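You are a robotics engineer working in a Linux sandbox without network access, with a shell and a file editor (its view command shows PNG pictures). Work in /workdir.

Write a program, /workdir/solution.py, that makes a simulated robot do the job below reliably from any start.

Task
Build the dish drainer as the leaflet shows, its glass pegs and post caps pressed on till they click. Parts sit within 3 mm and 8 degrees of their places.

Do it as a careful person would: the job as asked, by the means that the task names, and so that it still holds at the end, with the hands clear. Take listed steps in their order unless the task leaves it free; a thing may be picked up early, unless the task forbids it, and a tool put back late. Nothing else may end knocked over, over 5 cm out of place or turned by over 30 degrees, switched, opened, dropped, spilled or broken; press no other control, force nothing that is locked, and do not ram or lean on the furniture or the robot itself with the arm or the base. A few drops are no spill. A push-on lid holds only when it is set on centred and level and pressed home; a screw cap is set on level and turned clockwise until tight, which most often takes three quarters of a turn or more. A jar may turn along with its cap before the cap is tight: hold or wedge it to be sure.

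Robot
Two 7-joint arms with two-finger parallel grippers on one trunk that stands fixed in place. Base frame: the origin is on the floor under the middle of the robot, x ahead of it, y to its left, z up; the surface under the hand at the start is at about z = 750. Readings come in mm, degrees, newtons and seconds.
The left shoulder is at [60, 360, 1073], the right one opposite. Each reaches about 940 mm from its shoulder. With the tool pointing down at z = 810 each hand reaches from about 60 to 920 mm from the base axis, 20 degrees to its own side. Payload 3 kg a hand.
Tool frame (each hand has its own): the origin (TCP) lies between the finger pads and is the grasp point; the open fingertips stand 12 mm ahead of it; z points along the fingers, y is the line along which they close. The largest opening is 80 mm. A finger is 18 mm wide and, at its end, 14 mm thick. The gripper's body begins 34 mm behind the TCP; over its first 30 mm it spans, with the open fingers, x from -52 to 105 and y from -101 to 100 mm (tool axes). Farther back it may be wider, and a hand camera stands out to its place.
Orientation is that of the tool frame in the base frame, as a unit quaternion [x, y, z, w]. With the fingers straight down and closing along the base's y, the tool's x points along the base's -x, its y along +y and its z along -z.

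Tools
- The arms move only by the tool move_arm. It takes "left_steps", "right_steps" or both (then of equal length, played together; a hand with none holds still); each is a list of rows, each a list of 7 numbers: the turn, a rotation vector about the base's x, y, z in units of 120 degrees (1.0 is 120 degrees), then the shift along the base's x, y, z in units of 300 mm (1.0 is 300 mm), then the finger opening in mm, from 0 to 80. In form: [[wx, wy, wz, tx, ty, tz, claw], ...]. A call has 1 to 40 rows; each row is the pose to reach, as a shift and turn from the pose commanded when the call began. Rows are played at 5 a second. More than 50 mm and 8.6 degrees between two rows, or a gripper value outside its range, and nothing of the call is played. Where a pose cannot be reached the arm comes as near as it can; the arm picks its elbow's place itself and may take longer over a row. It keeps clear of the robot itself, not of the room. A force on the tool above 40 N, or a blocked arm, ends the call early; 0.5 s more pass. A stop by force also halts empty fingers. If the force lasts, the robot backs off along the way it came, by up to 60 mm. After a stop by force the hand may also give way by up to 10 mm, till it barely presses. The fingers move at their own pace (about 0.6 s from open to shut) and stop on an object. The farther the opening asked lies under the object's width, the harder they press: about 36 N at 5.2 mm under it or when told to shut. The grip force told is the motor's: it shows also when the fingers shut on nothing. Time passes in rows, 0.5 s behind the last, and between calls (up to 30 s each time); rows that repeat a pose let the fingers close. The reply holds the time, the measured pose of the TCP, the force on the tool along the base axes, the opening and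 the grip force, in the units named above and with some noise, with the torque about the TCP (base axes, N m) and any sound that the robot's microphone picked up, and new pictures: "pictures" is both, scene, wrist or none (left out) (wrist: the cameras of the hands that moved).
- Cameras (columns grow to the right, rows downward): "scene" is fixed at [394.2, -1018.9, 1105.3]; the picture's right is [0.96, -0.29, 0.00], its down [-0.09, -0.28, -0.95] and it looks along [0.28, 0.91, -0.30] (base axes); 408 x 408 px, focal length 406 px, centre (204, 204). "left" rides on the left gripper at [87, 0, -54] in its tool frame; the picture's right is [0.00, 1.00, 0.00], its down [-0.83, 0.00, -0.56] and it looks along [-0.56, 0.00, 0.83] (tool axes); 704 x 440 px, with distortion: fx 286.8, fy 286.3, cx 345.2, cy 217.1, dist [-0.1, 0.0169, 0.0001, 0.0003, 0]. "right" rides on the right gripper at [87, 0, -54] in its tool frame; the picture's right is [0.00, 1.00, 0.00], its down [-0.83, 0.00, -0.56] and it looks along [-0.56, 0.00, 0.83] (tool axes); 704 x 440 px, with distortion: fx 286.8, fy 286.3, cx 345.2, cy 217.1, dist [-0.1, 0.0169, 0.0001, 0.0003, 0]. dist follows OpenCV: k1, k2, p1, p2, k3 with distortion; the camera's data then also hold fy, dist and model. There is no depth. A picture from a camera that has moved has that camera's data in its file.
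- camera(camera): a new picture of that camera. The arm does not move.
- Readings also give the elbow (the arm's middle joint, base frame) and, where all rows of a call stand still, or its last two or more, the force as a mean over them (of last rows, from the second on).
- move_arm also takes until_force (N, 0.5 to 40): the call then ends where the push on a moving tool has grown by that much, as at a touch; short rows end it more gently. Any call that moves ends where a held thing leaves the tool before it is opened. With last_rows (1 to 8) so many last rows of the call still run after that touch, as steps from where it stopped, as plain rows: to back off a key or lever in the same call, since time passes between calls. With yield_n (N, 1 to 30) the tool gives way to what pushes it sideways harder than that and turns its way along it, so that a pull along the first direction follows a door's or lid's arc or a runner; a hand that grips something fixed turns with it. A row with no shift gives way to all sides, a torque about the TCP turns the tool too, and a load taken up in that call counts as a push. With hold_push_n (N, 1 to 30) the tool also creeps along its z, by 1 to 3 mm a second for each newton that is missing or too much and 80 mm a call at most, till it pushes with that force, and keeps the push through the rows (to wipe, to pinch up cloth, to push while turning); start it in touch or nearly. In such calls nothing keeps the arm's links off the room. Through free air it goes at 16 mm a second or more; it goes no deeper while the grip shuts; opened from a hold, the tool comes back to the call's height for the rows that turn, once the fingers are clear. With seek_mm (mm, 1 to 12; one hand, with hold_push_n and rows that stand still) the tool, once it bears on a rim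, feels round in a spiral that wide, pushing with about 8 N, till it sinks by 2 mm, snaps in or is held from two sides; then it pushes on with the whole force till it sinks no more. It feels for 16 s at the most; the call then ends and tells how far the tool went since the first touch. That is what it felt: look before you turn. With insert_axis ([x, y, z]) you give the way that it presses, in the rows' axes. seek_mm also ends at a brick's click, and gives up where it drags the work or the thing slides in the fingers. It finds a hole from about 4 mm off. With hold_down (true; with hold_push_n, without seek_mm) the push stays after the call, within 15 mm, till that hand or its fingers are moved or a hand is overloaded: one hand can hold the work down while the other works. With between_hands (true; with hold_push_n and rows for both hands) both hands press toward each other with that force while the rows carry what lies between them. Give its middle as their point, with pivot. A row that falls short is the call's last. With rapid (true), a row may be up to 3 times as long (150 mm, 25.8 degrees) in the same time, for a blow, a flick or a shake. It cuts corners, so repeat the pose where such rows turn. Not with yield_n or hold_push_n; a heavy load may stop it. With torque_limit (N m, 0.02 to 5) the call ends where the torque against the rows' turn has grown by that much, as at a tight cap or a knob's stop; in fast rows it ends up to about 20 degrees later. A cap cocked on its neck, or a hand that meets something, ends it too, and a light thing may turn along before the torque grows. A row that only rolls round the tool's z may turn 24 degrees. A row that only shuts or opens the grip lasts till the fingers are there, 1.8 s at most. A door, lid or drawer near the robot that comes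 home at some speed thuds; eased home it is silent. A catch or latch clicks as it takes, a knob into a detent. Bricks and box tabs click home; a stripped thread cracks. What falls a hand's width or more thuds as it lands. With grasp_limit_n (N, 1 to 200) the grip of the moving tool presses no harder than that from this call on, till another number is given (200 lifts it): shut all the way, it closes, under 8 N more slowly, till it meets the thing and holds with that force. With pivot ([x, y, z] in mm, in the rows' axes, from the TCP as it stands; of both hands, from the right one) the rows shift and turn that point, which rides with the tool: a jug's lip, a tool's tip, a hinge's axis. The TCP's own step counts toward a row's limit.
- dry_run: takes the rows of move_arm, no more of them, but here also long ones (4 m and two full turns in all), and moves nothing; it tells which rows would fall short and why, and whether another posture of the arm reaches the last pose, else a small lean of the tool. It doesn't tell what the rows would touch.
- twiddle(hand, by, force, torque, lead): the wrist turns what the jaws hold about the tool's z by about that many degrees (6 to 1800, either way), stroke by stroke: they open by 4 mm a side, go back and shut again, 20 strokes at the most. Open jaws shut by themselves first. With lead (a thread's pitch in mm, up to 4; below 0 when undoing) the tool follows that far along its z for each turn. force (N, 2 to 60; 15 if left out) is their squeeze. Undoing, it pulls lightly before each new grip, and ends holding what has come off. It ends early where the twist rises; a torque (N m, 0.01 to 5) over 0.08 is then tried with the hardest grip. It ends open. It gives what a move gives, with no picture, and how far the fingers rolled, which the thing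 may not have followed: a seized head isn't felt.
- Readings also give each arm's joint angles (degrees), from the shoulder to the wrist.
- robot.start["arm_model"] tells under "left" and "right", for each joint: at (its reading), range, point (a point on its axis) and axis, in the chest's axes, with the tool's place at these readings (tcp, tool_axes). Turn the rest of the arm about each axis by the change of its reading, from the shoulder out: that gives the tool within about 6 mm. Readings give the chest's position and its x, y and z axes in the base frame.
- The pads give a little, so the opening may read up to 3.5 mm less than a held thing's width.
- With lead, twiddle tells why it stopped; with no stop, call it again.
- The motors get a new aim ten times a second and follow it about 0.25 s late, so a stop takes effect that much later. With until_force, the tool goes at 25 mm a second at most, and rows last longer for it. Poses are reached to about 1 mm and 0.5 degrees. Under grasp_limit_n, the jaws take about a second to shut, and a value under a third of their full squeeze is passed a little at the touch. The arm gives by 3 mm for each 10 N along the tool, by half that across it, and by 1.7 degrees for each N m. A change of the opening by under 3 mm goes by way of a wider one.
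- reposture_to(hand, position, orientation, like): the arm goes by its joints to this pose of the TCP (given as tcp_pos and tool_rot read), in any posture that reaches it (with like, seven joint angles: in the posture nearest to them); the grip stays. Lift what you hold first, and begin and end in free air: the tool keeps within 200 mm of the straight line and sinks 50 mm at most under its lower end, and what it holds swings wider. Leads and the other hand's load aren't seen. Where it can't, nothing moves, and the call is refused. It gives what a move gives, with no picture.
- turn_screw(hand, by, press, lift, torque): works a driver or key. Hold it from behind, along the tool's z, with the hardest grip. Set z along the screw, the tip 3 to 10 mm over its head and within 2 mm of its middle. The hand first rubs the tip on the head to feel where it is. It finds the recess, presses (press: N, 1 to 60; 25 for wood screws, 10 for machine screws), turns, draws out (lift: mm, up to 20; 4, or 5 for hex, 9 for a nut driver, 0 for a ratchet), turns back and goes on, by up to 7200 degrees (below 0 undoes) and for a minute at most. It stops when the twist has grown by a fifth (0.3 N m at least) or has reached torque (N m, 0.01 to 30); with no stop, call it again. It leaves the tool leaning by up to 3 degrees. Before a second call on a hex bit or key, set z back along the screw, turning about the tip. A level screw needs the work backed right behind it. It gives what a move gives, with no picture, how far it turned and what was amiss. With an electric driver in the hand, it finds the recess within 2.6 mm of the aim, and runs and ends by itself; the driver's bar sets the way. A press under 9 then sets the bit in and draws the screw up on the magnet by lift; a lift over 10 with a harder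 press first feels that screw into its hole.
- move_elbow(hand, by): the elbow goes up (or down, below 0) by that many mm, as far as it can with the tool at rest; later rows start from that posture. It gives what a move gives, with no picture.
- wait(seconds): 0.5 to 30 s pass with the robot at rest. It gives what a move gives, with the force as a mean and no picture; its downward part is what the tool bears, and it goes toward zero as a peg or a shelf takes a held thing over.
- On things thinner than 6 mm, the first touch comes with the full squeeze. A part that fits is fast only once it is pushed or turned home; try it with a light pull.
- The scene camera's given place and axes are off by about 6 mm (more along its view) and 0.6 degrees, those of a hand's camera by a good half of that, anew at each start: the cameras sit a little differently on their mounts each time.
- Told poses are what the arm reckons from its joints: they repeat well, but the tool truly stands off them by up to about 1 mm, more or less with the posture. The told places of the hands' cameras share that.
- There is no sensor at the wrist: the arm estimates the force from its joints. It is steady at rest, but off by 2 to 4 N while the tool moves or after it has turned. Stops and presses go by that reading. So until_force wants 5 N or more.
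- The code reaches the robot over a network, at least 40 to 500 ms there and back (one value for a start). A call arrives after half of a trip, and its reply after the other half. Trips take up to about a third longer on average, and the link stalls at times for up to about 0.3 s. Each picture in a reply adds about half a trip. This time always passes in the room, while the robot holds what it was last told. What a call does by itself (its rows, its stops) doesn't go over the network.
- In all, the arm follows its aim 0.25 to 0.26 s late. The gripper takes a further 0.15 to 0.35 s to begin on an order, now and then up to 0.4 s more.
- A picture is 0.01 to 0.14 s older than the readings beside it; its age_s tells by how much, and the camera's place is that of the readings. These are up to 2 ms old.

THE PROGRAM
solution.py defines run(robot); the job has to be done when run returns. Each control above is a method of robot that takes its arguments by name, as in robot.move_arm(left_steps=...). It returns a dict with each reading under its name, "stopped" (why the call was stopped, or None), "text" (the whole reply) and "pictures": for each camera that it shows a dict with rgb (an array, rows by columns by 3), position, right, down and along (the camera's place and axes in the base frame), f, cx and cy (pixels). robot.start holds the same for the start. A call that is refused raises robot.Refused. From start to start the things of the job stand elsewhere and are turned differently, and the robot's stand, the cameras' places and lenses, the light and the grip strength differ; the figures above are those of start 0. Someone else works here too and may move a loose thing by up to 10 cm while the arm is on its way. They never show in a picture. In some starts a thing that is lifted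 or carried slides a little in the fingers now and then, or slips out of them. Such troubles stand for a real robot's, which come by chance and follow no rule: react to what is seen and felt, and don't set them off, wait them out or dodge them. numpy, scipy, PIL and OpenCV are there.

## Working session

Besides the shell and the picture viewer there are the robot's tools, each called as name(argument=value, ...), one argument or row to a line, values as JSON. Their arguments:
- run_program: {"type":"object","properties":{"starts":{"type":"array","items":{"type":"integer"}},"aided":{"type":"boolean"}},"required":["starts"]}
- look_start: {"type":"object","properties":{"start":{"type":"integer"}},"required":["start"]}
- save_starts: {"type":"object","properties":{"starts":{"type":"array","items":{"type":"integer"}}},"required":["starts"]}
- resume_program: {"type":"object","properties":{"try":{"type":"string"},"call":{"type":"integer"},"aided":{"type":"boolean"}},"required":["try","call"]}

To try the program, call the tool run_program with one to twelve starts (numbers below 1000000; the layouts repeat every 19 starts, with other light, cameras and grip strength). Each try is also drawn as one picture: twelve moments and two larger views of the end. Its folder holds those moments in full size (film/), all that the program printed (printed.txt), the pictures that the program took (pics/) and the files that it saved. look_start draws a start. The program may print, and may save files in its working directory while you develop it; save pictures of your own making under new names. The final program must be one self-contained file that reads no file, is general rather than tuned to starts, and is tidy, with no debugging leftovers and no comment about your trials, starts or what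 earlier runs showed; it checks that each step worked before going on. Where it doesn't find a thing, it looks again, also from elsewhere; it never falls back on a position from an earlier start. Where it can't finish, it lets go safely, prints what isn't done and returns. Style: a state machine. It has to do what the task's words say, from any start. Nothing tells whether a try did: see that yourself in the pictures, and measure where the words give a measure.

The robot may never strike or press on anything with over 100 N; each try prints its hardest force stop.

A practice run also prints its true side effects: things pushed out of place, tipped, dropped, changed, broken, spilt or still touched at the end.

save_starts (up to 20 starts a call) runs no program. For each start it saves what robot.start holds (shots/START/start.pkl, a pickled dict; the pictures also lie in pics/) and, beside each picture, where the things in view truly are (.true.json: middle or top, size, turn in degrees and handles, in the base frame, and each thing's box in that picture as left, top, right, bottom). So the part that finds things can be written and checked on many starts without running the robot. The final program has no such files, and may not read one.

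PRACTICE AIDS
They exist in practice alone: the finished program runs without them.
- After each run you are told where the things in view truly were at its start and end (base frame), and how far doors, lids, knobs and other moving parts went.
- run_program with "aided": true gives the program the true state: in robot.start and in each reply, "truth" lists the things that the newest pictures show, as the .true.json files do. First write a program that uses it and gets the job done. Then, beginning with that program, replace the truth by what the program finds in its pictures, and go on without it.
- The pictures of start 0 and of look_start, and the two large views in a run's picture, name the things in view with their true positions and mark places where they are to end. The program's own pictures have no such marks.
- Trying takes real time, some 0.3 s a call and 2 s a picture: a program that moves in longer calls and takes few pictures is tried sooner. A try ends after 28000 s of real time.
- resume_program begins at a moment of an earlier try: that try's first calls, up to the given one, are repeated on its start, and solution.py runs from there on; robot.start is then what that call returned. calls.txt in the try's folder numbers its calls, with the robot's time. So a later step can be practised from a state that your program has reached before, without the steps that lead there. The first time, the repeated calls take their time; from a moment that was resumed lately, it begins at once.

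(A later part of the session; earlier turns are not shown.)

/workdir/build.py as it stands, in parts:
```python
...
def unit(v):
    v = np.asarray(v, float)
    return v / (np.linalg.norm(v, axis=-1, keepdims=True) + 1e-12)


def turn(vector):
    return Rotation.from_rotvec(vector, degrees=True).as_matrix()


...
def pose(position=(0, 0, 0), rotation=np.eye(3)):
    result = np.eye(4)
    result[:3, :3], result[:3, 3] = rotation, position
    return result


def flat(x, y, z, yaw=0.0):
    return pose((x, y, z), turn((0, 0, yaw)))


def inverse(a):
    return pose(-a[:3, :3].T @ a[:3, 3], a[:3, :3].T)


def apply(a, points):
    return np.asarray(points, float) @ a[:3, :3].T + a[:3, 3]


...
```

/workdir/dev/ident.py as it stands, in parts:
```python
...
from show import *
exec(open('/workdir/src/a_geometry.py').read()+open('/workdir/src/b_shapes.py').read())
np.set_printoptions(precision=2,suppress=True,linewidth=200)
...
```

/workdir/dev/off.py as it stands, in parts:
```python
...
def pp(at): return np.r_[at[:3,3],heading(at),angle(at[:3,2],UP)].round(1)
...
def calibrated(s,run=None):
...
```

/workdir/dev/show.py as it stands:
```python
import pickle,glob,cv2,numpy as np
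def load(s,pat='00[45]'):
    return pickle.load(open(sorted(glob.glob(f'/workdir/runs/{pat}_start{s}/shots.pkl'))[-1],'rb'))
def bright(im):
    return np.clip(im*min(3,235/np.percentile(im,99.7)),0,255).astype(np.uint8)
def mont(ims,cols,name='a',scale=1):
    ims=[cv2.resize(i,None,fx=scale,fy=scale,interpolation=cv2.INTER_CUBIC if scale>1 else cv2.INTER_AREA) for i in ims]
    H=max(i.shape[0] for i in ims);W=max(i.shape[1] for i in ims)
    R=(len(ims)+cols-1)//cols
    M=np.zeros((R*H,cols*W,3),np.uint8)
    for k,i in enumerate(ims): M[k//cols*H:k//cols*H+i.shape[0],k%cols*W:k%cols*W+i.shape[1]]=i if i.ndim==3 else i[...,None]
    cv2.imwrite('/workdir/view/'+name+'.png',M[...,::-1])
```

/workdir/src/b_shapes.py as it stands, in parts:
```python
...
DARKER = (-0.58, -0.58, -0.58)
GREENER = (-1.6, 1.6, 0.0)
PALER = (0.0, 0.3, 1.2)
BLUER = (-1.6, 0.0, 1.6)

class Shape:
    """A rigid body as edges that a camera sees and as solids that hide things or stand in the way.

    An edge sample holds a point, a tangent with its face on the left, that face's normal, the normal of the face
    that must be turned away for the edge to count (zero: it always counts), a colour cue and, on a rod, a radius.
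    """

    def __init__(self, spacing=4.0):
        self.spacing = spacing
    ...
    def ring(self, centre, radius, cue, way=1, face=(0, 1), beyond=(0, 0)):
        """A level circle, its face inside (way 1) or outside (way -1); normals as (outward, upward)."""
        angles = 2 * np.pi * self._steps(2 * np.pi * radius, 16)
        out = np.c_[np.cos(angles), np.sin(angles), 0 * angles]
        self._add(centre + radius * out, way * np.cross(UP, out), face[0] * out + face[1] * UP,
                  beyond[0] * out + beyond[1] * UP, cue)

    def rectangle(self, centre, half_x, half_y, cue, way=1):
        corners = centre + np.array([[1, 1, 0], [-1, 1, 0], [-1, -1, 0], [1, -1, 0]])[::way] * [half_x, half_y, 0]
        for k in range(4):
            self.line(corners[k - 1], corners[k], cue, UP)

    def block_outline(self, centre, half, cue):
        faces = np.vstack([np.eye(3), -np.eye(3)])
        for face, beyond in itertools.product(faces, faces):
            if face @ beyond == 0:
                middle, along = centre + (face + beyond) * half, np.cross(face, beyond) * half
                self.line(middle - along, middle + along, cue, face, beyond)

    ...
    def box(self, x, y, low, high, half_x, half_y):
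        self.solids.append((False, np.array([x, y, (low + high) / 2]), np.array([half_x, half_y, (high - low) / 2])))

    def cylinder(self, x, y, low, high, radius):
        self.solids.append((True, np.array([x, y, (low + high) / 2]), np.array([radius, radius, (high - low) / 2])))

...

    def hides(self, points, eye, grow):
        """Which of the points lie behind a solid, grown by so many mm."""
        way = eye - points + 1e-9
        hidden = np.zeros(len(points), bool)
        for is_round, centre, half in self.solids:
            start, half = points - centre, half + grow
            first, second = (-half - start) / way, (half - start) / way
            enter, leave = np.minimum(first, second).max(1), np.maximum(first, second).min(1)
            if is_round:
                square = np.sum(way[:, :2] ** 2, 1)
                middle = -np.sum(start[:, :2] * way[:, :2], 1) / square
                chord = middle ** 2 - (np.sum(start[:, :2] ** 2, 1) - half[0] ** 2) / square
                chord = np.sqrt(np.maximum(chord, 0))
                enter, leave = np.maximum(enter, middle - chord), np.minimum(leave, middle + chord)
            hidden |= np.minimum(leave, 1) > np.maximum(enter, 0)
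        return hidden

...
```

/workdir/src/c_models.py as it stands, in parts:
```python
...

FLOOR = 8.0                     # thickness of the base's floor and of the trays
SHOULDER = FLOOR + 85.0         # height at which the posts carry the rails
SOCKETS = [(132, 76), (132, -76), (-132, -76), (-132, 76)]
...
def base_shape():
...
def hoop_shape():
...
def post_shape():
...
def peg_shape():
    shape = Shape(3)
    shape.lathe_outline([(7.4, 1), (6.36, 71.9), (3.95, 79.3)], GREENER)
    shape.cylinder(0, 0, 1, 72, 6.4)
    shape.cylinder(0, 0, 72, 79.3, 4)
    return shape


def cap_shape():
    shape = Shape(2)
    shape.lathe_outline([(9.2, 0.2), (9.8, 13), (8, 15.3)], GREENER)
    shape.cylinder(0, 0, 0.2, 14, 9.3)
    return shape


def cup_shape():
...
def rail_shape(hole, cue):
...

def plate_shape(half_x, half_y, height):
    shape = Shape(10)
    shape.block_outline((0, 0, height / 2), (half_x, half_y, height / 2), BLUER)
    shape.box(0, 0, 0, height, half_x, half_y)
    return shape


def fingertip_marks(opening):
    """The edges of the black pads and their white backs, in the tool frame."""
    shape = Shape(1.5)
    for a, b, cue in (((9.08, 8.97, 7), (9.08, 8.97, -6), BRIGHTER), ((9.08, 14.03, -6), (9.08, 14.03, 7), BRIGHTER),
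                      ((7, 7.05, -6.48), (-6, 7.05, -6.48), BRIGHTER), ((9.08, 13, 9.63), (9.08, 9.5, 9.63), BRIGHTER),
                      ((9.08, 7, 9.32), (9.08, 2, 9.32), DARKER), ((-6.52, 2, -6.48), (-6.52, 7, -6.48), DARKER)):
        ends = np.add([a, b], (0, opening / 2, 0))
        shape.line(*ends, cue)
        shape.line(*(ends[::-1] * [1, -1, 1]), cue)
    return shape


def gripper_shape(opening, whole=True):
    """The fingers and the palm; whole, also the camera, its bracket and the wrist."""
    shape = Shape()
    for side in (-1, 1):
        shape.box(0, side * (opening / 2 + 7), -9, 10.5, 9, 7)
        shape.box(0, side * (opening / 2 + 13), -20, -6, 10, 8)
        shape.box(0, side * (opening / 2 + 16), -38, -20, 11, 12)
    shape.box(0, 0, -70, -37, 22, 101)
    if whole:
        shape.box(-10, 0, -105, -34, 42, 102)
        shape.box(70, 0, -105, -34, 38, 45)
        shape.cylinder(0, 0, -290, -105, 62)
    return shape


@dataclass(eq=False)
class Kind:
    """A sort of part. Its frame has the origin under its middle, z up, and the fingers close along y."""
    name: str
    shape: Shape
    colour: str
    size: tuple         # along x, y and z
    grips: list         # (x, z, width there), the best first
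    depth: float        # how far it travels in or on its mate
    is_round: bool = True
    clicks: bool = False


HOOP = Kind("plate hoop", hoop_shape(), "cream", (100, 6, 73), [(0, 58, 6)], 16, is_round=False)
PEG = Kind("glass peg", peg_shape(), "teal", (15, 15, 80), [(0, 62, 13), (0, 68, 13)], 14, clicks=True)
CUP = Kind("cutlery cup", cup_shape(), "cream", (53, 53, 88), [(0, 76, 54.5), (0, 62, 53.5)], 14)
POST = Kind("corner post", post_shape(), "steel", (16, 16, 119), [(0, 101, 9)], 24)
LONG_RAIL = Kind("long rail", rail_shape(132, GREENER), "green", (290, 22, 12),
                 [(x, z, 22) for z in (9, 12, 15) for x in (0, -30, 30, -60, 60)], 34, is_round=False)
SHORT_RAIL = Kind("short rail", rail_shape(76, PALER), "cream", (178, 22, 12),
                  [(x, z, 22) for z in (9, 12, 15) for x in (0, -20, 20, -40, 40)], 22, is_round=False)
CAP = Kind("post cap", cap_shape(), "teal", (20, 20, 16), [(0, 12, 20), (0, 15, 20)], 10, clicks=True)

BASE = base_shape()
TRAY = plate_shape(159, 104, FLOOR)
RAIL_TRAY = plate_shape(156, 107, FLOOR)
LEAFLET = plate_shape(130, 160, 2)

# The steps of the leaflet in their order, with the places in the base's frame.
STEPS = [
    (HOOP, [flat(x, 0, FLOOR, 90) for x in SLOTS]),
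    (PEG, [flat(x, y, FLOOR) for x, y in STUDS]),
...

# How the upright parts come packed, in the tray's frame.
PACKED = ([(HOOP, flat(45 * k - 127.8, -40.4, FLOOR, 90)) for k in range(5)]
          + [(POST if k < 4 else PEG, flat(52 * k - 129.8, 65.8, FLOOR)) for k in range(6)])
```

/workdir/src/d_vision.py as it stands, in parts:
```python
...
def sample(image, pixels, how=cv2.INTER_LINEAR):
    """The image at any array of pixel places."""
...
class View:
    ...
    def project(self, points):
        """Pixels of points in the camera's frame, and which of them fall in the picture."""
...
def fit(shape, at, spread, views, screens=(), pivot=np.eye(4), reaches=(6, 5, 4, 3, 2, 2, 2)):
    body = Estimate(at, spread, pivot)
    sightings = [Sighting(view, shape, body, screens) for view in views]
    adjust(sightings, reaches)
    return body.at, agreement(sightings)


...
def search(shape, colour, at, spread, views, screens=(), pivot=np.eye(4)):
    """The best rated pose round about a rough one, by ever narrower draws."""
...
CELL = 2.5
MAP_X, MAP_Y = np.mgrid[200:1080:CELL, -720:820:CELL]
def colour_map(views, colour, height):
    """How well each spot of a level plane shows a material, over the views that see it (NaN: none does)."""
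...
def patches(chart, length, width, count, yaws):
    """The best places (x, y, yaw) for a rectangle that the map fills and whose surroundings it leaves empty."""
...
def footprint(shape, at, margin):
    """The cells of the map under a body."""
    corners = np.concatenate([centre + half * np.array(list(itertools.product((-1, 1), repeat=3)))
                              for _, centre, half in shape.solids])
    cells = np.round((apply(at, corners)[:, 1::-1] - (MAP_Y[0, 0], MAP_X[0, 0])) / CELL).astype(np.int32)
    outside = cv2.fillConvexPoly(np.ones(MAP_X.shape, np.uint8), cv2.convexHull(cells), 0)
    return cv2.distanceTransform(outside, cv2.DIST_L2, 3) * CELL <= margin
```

View /workdir/view/a.png

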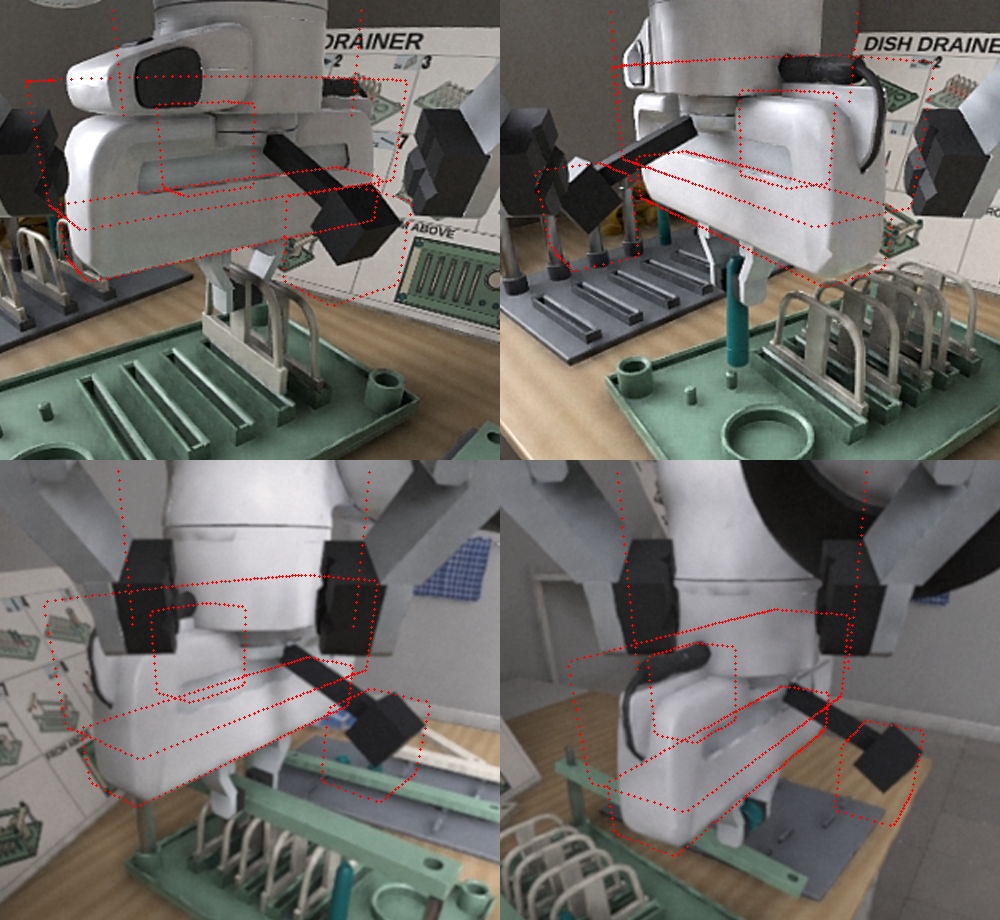

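```bash
cd /workdir && python - <<'EOF'
import re
p='src/b_shapes.py';s=open(p).read()
a=s.index('    def hides(');
s=s[:a]+'''    def hides(self, points, eye, grow):
        """Which of the points lie behind a solid, grown by so many mm."""
        hidden = np.zeros(len(points), bool)
        for solid in self.solids:
            enter, leave = solid.crossing(points, eye - points, grow)
            hidden |= np.minimum(leave, 1) > np.maximum(enter, 0)
        return hidden

    def skin(self, spacing):
        return np.concatenate([solid.skin(spacing) for solid in self.solids])


'''
s=s.replace('''        self.solids.append((False, np.array([x, y, (low + high) / 2]), np.array([half_x, half_y, (high - low) / 2])))''','''        self.solids.append(Solid(np.array([x, y, (low + high) / 2]), np.array([half_x, half_y, (high - low) / 2])))''')
s=s.replace('''        self.solids.append((True, np.array([x, y, (low + high) / 2]), np.array([radius, radius, (high - low) / 2])))''','''        self.box(x, y, low, high, radius, radius)
        self.solids[-1].is_round = True''')
s=s.replace('''class Shape:''','''@dataclass
class Solid:
    """A box, or an upright cylinder."""
    centre: np.ndarray
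    half: np.ndarray
    is_round: bool = False

    def crossing(self, points, ways, grow):
        """How far along their ways the points enter and leave the solid, grown by so many mm."""
        start, half, ways = points - self.centre, self.half + grow, ways + 1e-9
        first, second = (-half - start) / ways, (half - start) / ways
        enter, leave = np.minimum(first, second).max(-1), np.maximum(first, second).min(-1)
        if self.is_round:
            start, ways = start[..., :2], ways[..., :2]
            square = np.sum(ways ** 2, -1)
            middle = -np.sum(start * ways, -1) / square
            chord = np.sqrt(np.maximum(middle ** 2 - (np.sum(start ** 2, -1) - half[0] ** 2) / square, 0))
            enter, leave = np.maximum(enter, middle - chord), np.minimum(leave, middle + chord)
        return enter, leave

    def skin(self, spacing):
        """Points spread over the surface."""
        axes = [np.linspace(-1, 1, int(2 * half / spacing) + 2 + self.is_round) for half in self.half]
        grid = np.stack(np.meshgrid(*axes), -1).reshape(-1, 3)
        grid = grid[np.abs(grid).max(1) == 1]
        if self.is_round:
            grid[:, :2] = unit(grid[:, :2]) * np.abs(grid[:, :2]).max(1, keepdims=True)
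        return self.centre + grid * self.half


class Shape:''')
open(p,'w').write(s)

p='src/c_models.py';s=open(p).read()
s=s.replace('''FLOOR = 8.0                     # thickness of the base's floor and of the trays
''','''TABLE = 750.0
PLATE = 8.0                     # thickness of the trays
FLOOR = 10.0                    # thickness of the base's floor
''')
s=s.replace('''    shape.cylinder(0, 0, 0.2, 14, 9.3)
''','''    shape.ring((0, 0, 0), 5, DARKER, -1, (0, -1))
    shape.cylinder(0, 0, 0.2, 14, 9.3)
''')
a=s.index('def plate_shape');b=s.index('def fingertip_marks')
s=s[:a]+'''def tray_shape(half_x, half_y, holders=()):
    shape = Shape(10)
    shape.block_outline((0, 0, PLATE / 2), (half_x, half_y, PLATE / 2), BLUER)
    shape.box(0, 0, 0, PLATE, half_x, half_y)
    for x, y, height, holder_x, holder_y in holders:
        shape.box(x, y, 0, PLATE + height, holder_x, holder_y)
    return shape


def leaflet_shape():
    """The sheet, from the middle of its foot up along x."""
    shape = Shape(10)
    shape.rectangle((148, 0, 0), 148, 210, PALER)
    shape.box(148, 0, -2, 0, 148, 210)
    return shape


'''+s[b:]
a=s.index('    shape.box(0, 0, -70, -37, 22, 101)');b=s.index('@dataclass(eq=False)')
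s=s[:a]+'''    shape.box(0, 0, -70, -36, 21, 101)
    if whole:
        shape.box(0, 0, -125, -70, 30, 102)
        shape.box(-36, 0, -105, -50, 16, 40)
        shape.box(89, 0, -76, -38, 17, 18)
        shape.box(50, 0, -110, -64, 25, 8)
        shape.box(40, 0, -160, -108, 40, 80)
        shape.cylinder(0, 0, -260, -108, 52)
    return shape


'''+s[b:]
a=s.index('@dataclass(eq=False)');b=s.index('# The steps of the leaflet')
s=s[:a]+'''UPRIGHT, LYING, INVERTED = (pose(rotation=turn((roll, 0, 0))) for roll in (0, 90, 180))


@dataclass(eq=False)
class Kind:
    """A sort of part. Its frame has the origin under its middle and z up."""
    name: str
    shape: Shape
    colour: str
    size: tuple         # along x, y and z
    postures: tuple     # how it can come to rest
    depth: float        # how far it travels in or on its mate
    clicks: bool = False

    @property
    def is_round(self):
        return self.size[0] == self.size[1]

    @property
    def middle(self):
        return pose((0, 0, self.size[2] / 2))

    def resting(self, posture, x, y, level, yaw):
        """Its pose when it rests with its middle over a spot."""
        return flat(x, y, level + self.extent(posture)[2] / 2, yaw) @ posture @ inverse(self.middle)

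    def extent(self, posture):
        return np.abs(posture[:3, :3]) @ self.size


HOOP = Kind("plate hoop", hoop_shape(), "cream", (100, 6, 73), (UPRIGHT, LYING), 14)
PEG = Kind("glass peg", peg_shape(), "teal", (15, 15, 80), (UPRIGHT, LYING), 13, clicks=True)
CUP = Kind("cutlery cup", cup_shape(), "cream", (52, 52, 88), (UPRIGHT, LYING, INVERTED), 12)
POST = Kind("corner post", post_shape(), "steel", (16, 16, 119), (UPRIGHT, LYING), 22)
LONG_RAIL = Kind("long rail", rail_shape(132, GREENER), "green", (290, 22, 12), (UPRIGHT, LYING), 34)
SHORT_RAIL = Kind("short rail", rail_shape(76, PALER), "cream", (178, 22, 12), (UPRIGHT, LYING), 22)
CAP = Kind("post cap", cap_shape(), "teal", (20, 20, 16), (UPRIGHT, LYING, INVERTED), 10, clicks=True)

BASE = base_shape()
LEAFLET = leaflet_shape()
LEAFLET_LEAN = pose(rotation=turn((0, -60, 0)))

'''+s[b:]
a=s.index('# How the upright parts')
s=s[:a]+'''# How the upright parts come packed, in the tray's frame.
PACKED = {HOOP: [flat(45 * k - 127.8, -40.4, PLATE, 90) for k in range(5)],
          POST: [flat(52 * k - 129.8, 65.8, PLATE) for k in range(4)],
          PEG: [flat(52 * k + 78.2, 65.8, PLATE) for k in range(2)]}
TRAY = tray_shape(159, 104, [(*at[:2, 3], 12, 7, 54) for at in PACKED[HOOP]]
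                  + [(*at[:2, 3], 12, 10, 10) for at in PACKED[POST]])
RAIL_TRAY = tray_shape(156, 107)


'''
open(p,'w').write(s)

p='src/d_vision.py';s=open(p).read()
a=s.index('    corners = np.concatenate([centre');b=s.index('    outside = cv2.fillConvexPoly')
s=s[:a]+'''    cells = np.round((apply(at, shape.skin(30))[:, 1::-1] - (MAP_Y[0, 0], MAP_X[0, 0])) / CELL).astype(np.int32)
'''+s[b:]
open(p,'w').write(s)
EOF
cd dev; export OMP_NUM_THREADS=1; cat > t.py <<'EOF'
from off import *
ims=[];ortho=[]
for s in range(19):
    D,c,vs,B=calibrated(s);sv=vs[:8];t0=time.time()
    wood=ndimage.binary_opening(colour_map(sv,'wood',750)>.6,iterations=3)
    lab,n=ndimage.label(wood);sz=np.bincount(lab.ravel());wood&=sz[lab]>1500
    table=cv2.fillConvexPoly(np.zeros(wood.shape,np.uint8),cv2.convexHull(np.argwhere(wood)[:,::-1].astype(np.int32)),1)>0
    rows=np.flatnonzero(table.sum(1)>400)[6:170];left=np.array([MAP_Y[r][table[r]].max() for r in rows]);w=np.polyfit(MAP_X[rows,0],left,1)
    out=[];items=[]
    grey=colour_map(sv,'grey',758)*table
    for (x,y,a),sh in zip(sorted(patches(grey,315,210,2,range(-30,31,3)),key=lambda p:p[1]),(RAIL_TRAY,TRAY)):
        at=search(sh,'grey',flat(x,y,750,a),(8,8,0,0,0,2),sv);at,q=fit(sh,at,(5,5,0,0,0,2),sv);out.append((pp(at)[[0,1,3]],round(float(q),2)));items.append((sh,at))
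    pale=colour_map(sv,'pale',765)*table
    for sh,at in items+[(BASE,B)]: pale[footprint(sh,at,5)]=0
    x,y,a=patches(pale,80,440,1,range(-30,31,3))[0]
    at=flat(x,y,750,a)@flat(-48,0,0)@LEAFLET_LEAN;pv=inverse(LEAFLET_LEAN);a0=at
    at=search(LEAFLET,'pale',at,(15,20,0,0,0,4),sv,pivot=pv);at,q=fit(LEAFLET,at,(5,5,0,0,0,2),sv,pivot=pv)
    print(s,'wall',np.polyval(w,[400,800]).round(),MAP_X[rows[0],0],*[x for o in out for x in o],pp(at)[[0,1,3]],(a0[:2,3]-at[:2,3]).round(),round(q,2),round(time.time()-t0,1))
    if s in(0,4,6,12,15,16):
        X,Y=np.mgrid[-170:170:.8,-120:120:.8];v=sv[1] if s!=4 else sv[0];uv,ok=v.project(apply(inverse(v.eye)@items[0][1],np.dstack([X,Y,0*X+16])));im=sample(bright(v.rgb),uv)
        for x in range(-150,151,50):
            for y in range(-100,101,50):cv2.circle(im,(int((y+120)/.8),int((x+170)/.8)),1,(255,0,0),-1)
        ortho.append(im[::-1,::-1])
mont(ortho[:4],4)
EOF
python t.py
```

```text
0 wall [545. 545.] 467.5 [ 645.2 -353.1    1.4] 0.28 [654.  237.4  -0. ] 0.65 [908.9 -75.    1.8] [36.  0.] 0.89 3.6
1 wall [645. 648.] 417.5 [ 603.5 -250.6   -1.2] 0.61 [604.9 338.5   0. ] 0.84 [990.8 123.    0.6] [-41.  -6.] 0.24 3.3
2 wall [604. 591.] 467.5 [ 651.5 -295.1    0. ] 0.49 [670.5 276.1  -2. ] 0.79 [926.2  46.8   2.2] [-21.  21.] 0.2 3.3
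3 wall [595. 601.] 467.5 [ 652.9 -295.7    0. ] 0.38 [670.9 281.8   3.5] 0.73 [913.8 -33.4  -2.9] [31. -7.] 0.79 3.5
4 wall [596. 600.] 367.5 [ 540.2 -286.9   -2.5] 0.56 [578.7 258.8   1.4] 0.87 [816.1 -10.2  10.3] [-19.  -2.] 0.67 3.6
5 wall [695. 695.] 367.5 [ 549.6 -191.     3. ] 0.51 [573.9 370.6   0.1] 0.7 [986.9  90.8  -7.1] [-32. -11.] 0.26 4.0
6 wall [645. 645.] 467.5 [ 651.3 -246.2   -0. ] 0.43 [654.9 337.   -0.1] 0.82 [996.4 -17.6  -1. ] [-34.  15.] 0.25 3.4
7 wall [692. 696.] 417.5 [ 619.4 -190.8    0.3] 0.4 [617.1 380.6  -3.1] 0.75 [939.9  93.7  -0.1] [-10.   9.] 0.42 3.8
8 wall [745. 745.] 467.5 [ 646.7 -152.3   -0.9] 0.45 [653.5 436.5   0.1] 0.72 [912.5 198.   -3.4] [39.  2.] 0.82 3.7
9 wall [694. 699.] 417.5 [ 608.4 -189.2   -0.1] 0.52 [624.5 386.1   5.4] 0.59 [955.1 199.    3.7] [-25. -19.] 0.2 3.9
10 wall [542. 546.] 417.5 [ 605.7 -342.    -3. ] 0.45 [607.1 243.4  -2.5] 0.77 [869.3   2.4   4.5] [23. 33.] 0.25 3.7
11 wall [744. 745.] 467.5 [ 652.2 -146.    -0. ] 0.45 [662.4 429.1   0.7] 0.78 [890.6 193.9  -2.8] [ 9. -1.] 0.83 4.1
12 wall [755. 722.] 417.5 [ 607.9 -145.8    0.1] 0.46 [618.2 438.3  -6.3] 0.76 [982.9 124.   -0.5] [-31.  29.] 0.21 3.8
13 wall [594. 598.] 417.5 [ 591.2 -290.1   -3.2] 0.49 [630.3 281.7   4.6] 0.79 [948.  -50.9   3.2] [ 4. -7.] 0.18 3.2
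14 wall [595. 595.] 467.5 [ 635.2 -285.    -1.8] 0.55 [662.2 277.5  -0.2] 0.73 [886.5  91.7  -6.3] [ 38. -14.] 0.86 3.9
15 wall [594. 597.] 467.5 [ 642.4 -320.9    0.1] 0.54 [667.5 286.   -4.7] 0.72 [914.5  48.9   1.3] [-22.   1.] 0.86 3.7
16 wall [663. 633.] 467.5 [ 657.2 -246.     0.1] 0.45 [654.6 337.6  -0. ] 0.67 [915.1  14.7  -1.5] [37.  0.] 0.86 3.6
17 wall [596. 599.] 317.5 [ 508.3 -290.     0. ] 0.41 [512.4 299.1   1.4] 0.83 [930.2  -9.8  -1.1] [14. 22.] 0.21 3.4
18 wall [742. 745.] 417.5 [ 594.9 -141.7   -3.8] 0.46 [607.1 419.9  -0.7] 0.79 [940.2 167.4  -0.4] [-18. -10.] 0.23 3.5
```

View /workdir/view/a.png

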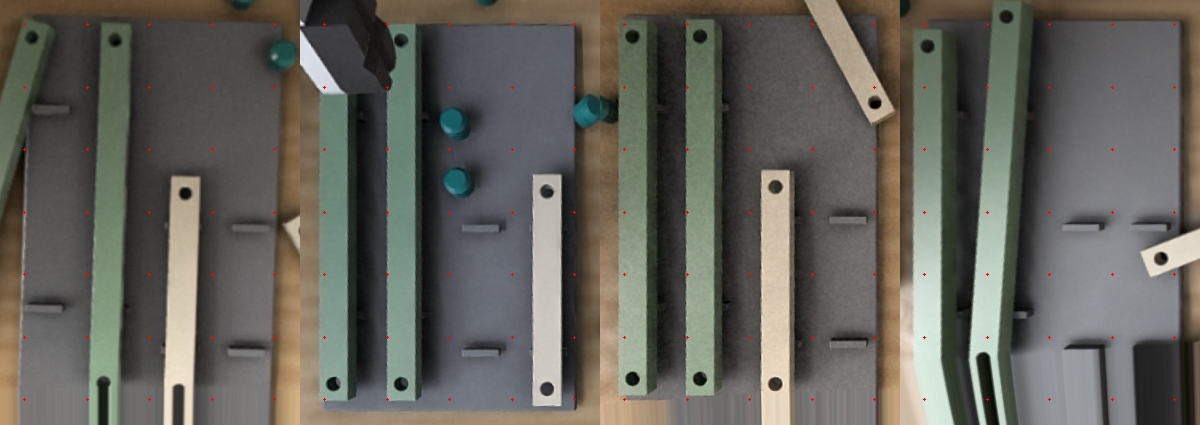

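```bash
cd /workdir/dev; export OMP_NUM_THREADS=1; cat > t.py <<'EOF'
from off import *
ims=[]
for s in (1,5,9,12):
    D,c,vs,B=calibrated(s);sv=vs[:8]
    ims.append(np.nan_to_num(np.dstack([colour_map(sv,'wood',750),colour_map(sv,'pale',750),colour_map(sv,'blue',765)+colour_map(sv,'yellow',765)])*255,nan=40).astype(np.uint8)[::-1,::-1][:240].copy())
    ims.append(bright(sv[5].rgb)[::-1,::-1][:240,44:660])
mont(ims,2)
for s,p in ((1,(603.5,-250.6,750,-1.2)),(6,(653,-246,750,0)),(9,(608,-189,750,0))):
    D,c,vs,B=calibrated(s);r=[]
    for hx in (150,151,152,153,154,155):
        for hy in (101,102,103,104,105,106):
            at,q=fit(tray_shape(hx,hy),flat(*p),(5,5,0,0,0,2),vs[:4]);r.append((round(q,2),hx,hy,pp(at)))
    print(sorted(r,key=lambda x:-x[0])[:3])
EOF
python t.py
```

```text
[(np.float64(0.83), 150, 104, array([ 609.8, -247.5,  750. ,   -1.1,    0. ])), (np.float64(0.83), 151, 104, array([ 608.8, -247.5,  750. ,   -1.1,    0. ])), (np.float64(0.83), 152, 104, array([ 607.8, -247.5,  750. ,   -1.1,    0. ]))]
[(np.float64(0.61), 153, 104, array([ 648.3, -242.9,  750. ,   -0.1,    0. ])), (np.float64(0.6), 154, 104, array([ 649.3, -242.8,  750. ,   -0.1,    0. ])), (np.float64(0.6), 155, 104, array([ 650.3, -242.8,  750. ,   -0.1,    0. ]))]
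[(np.float64(0.58), 150, 106, array([ 614.4, -190. ,  750. ,    0.1,    0. ])), (np.float64(0.58), 151, 106, array([ 613.4, -190. ,  750. ,    0.1,    0. ])), (np.float64(0.58), 152, 106, array([ 612.4, -190. ,  750. ,    0.1,    0. ]))]
```

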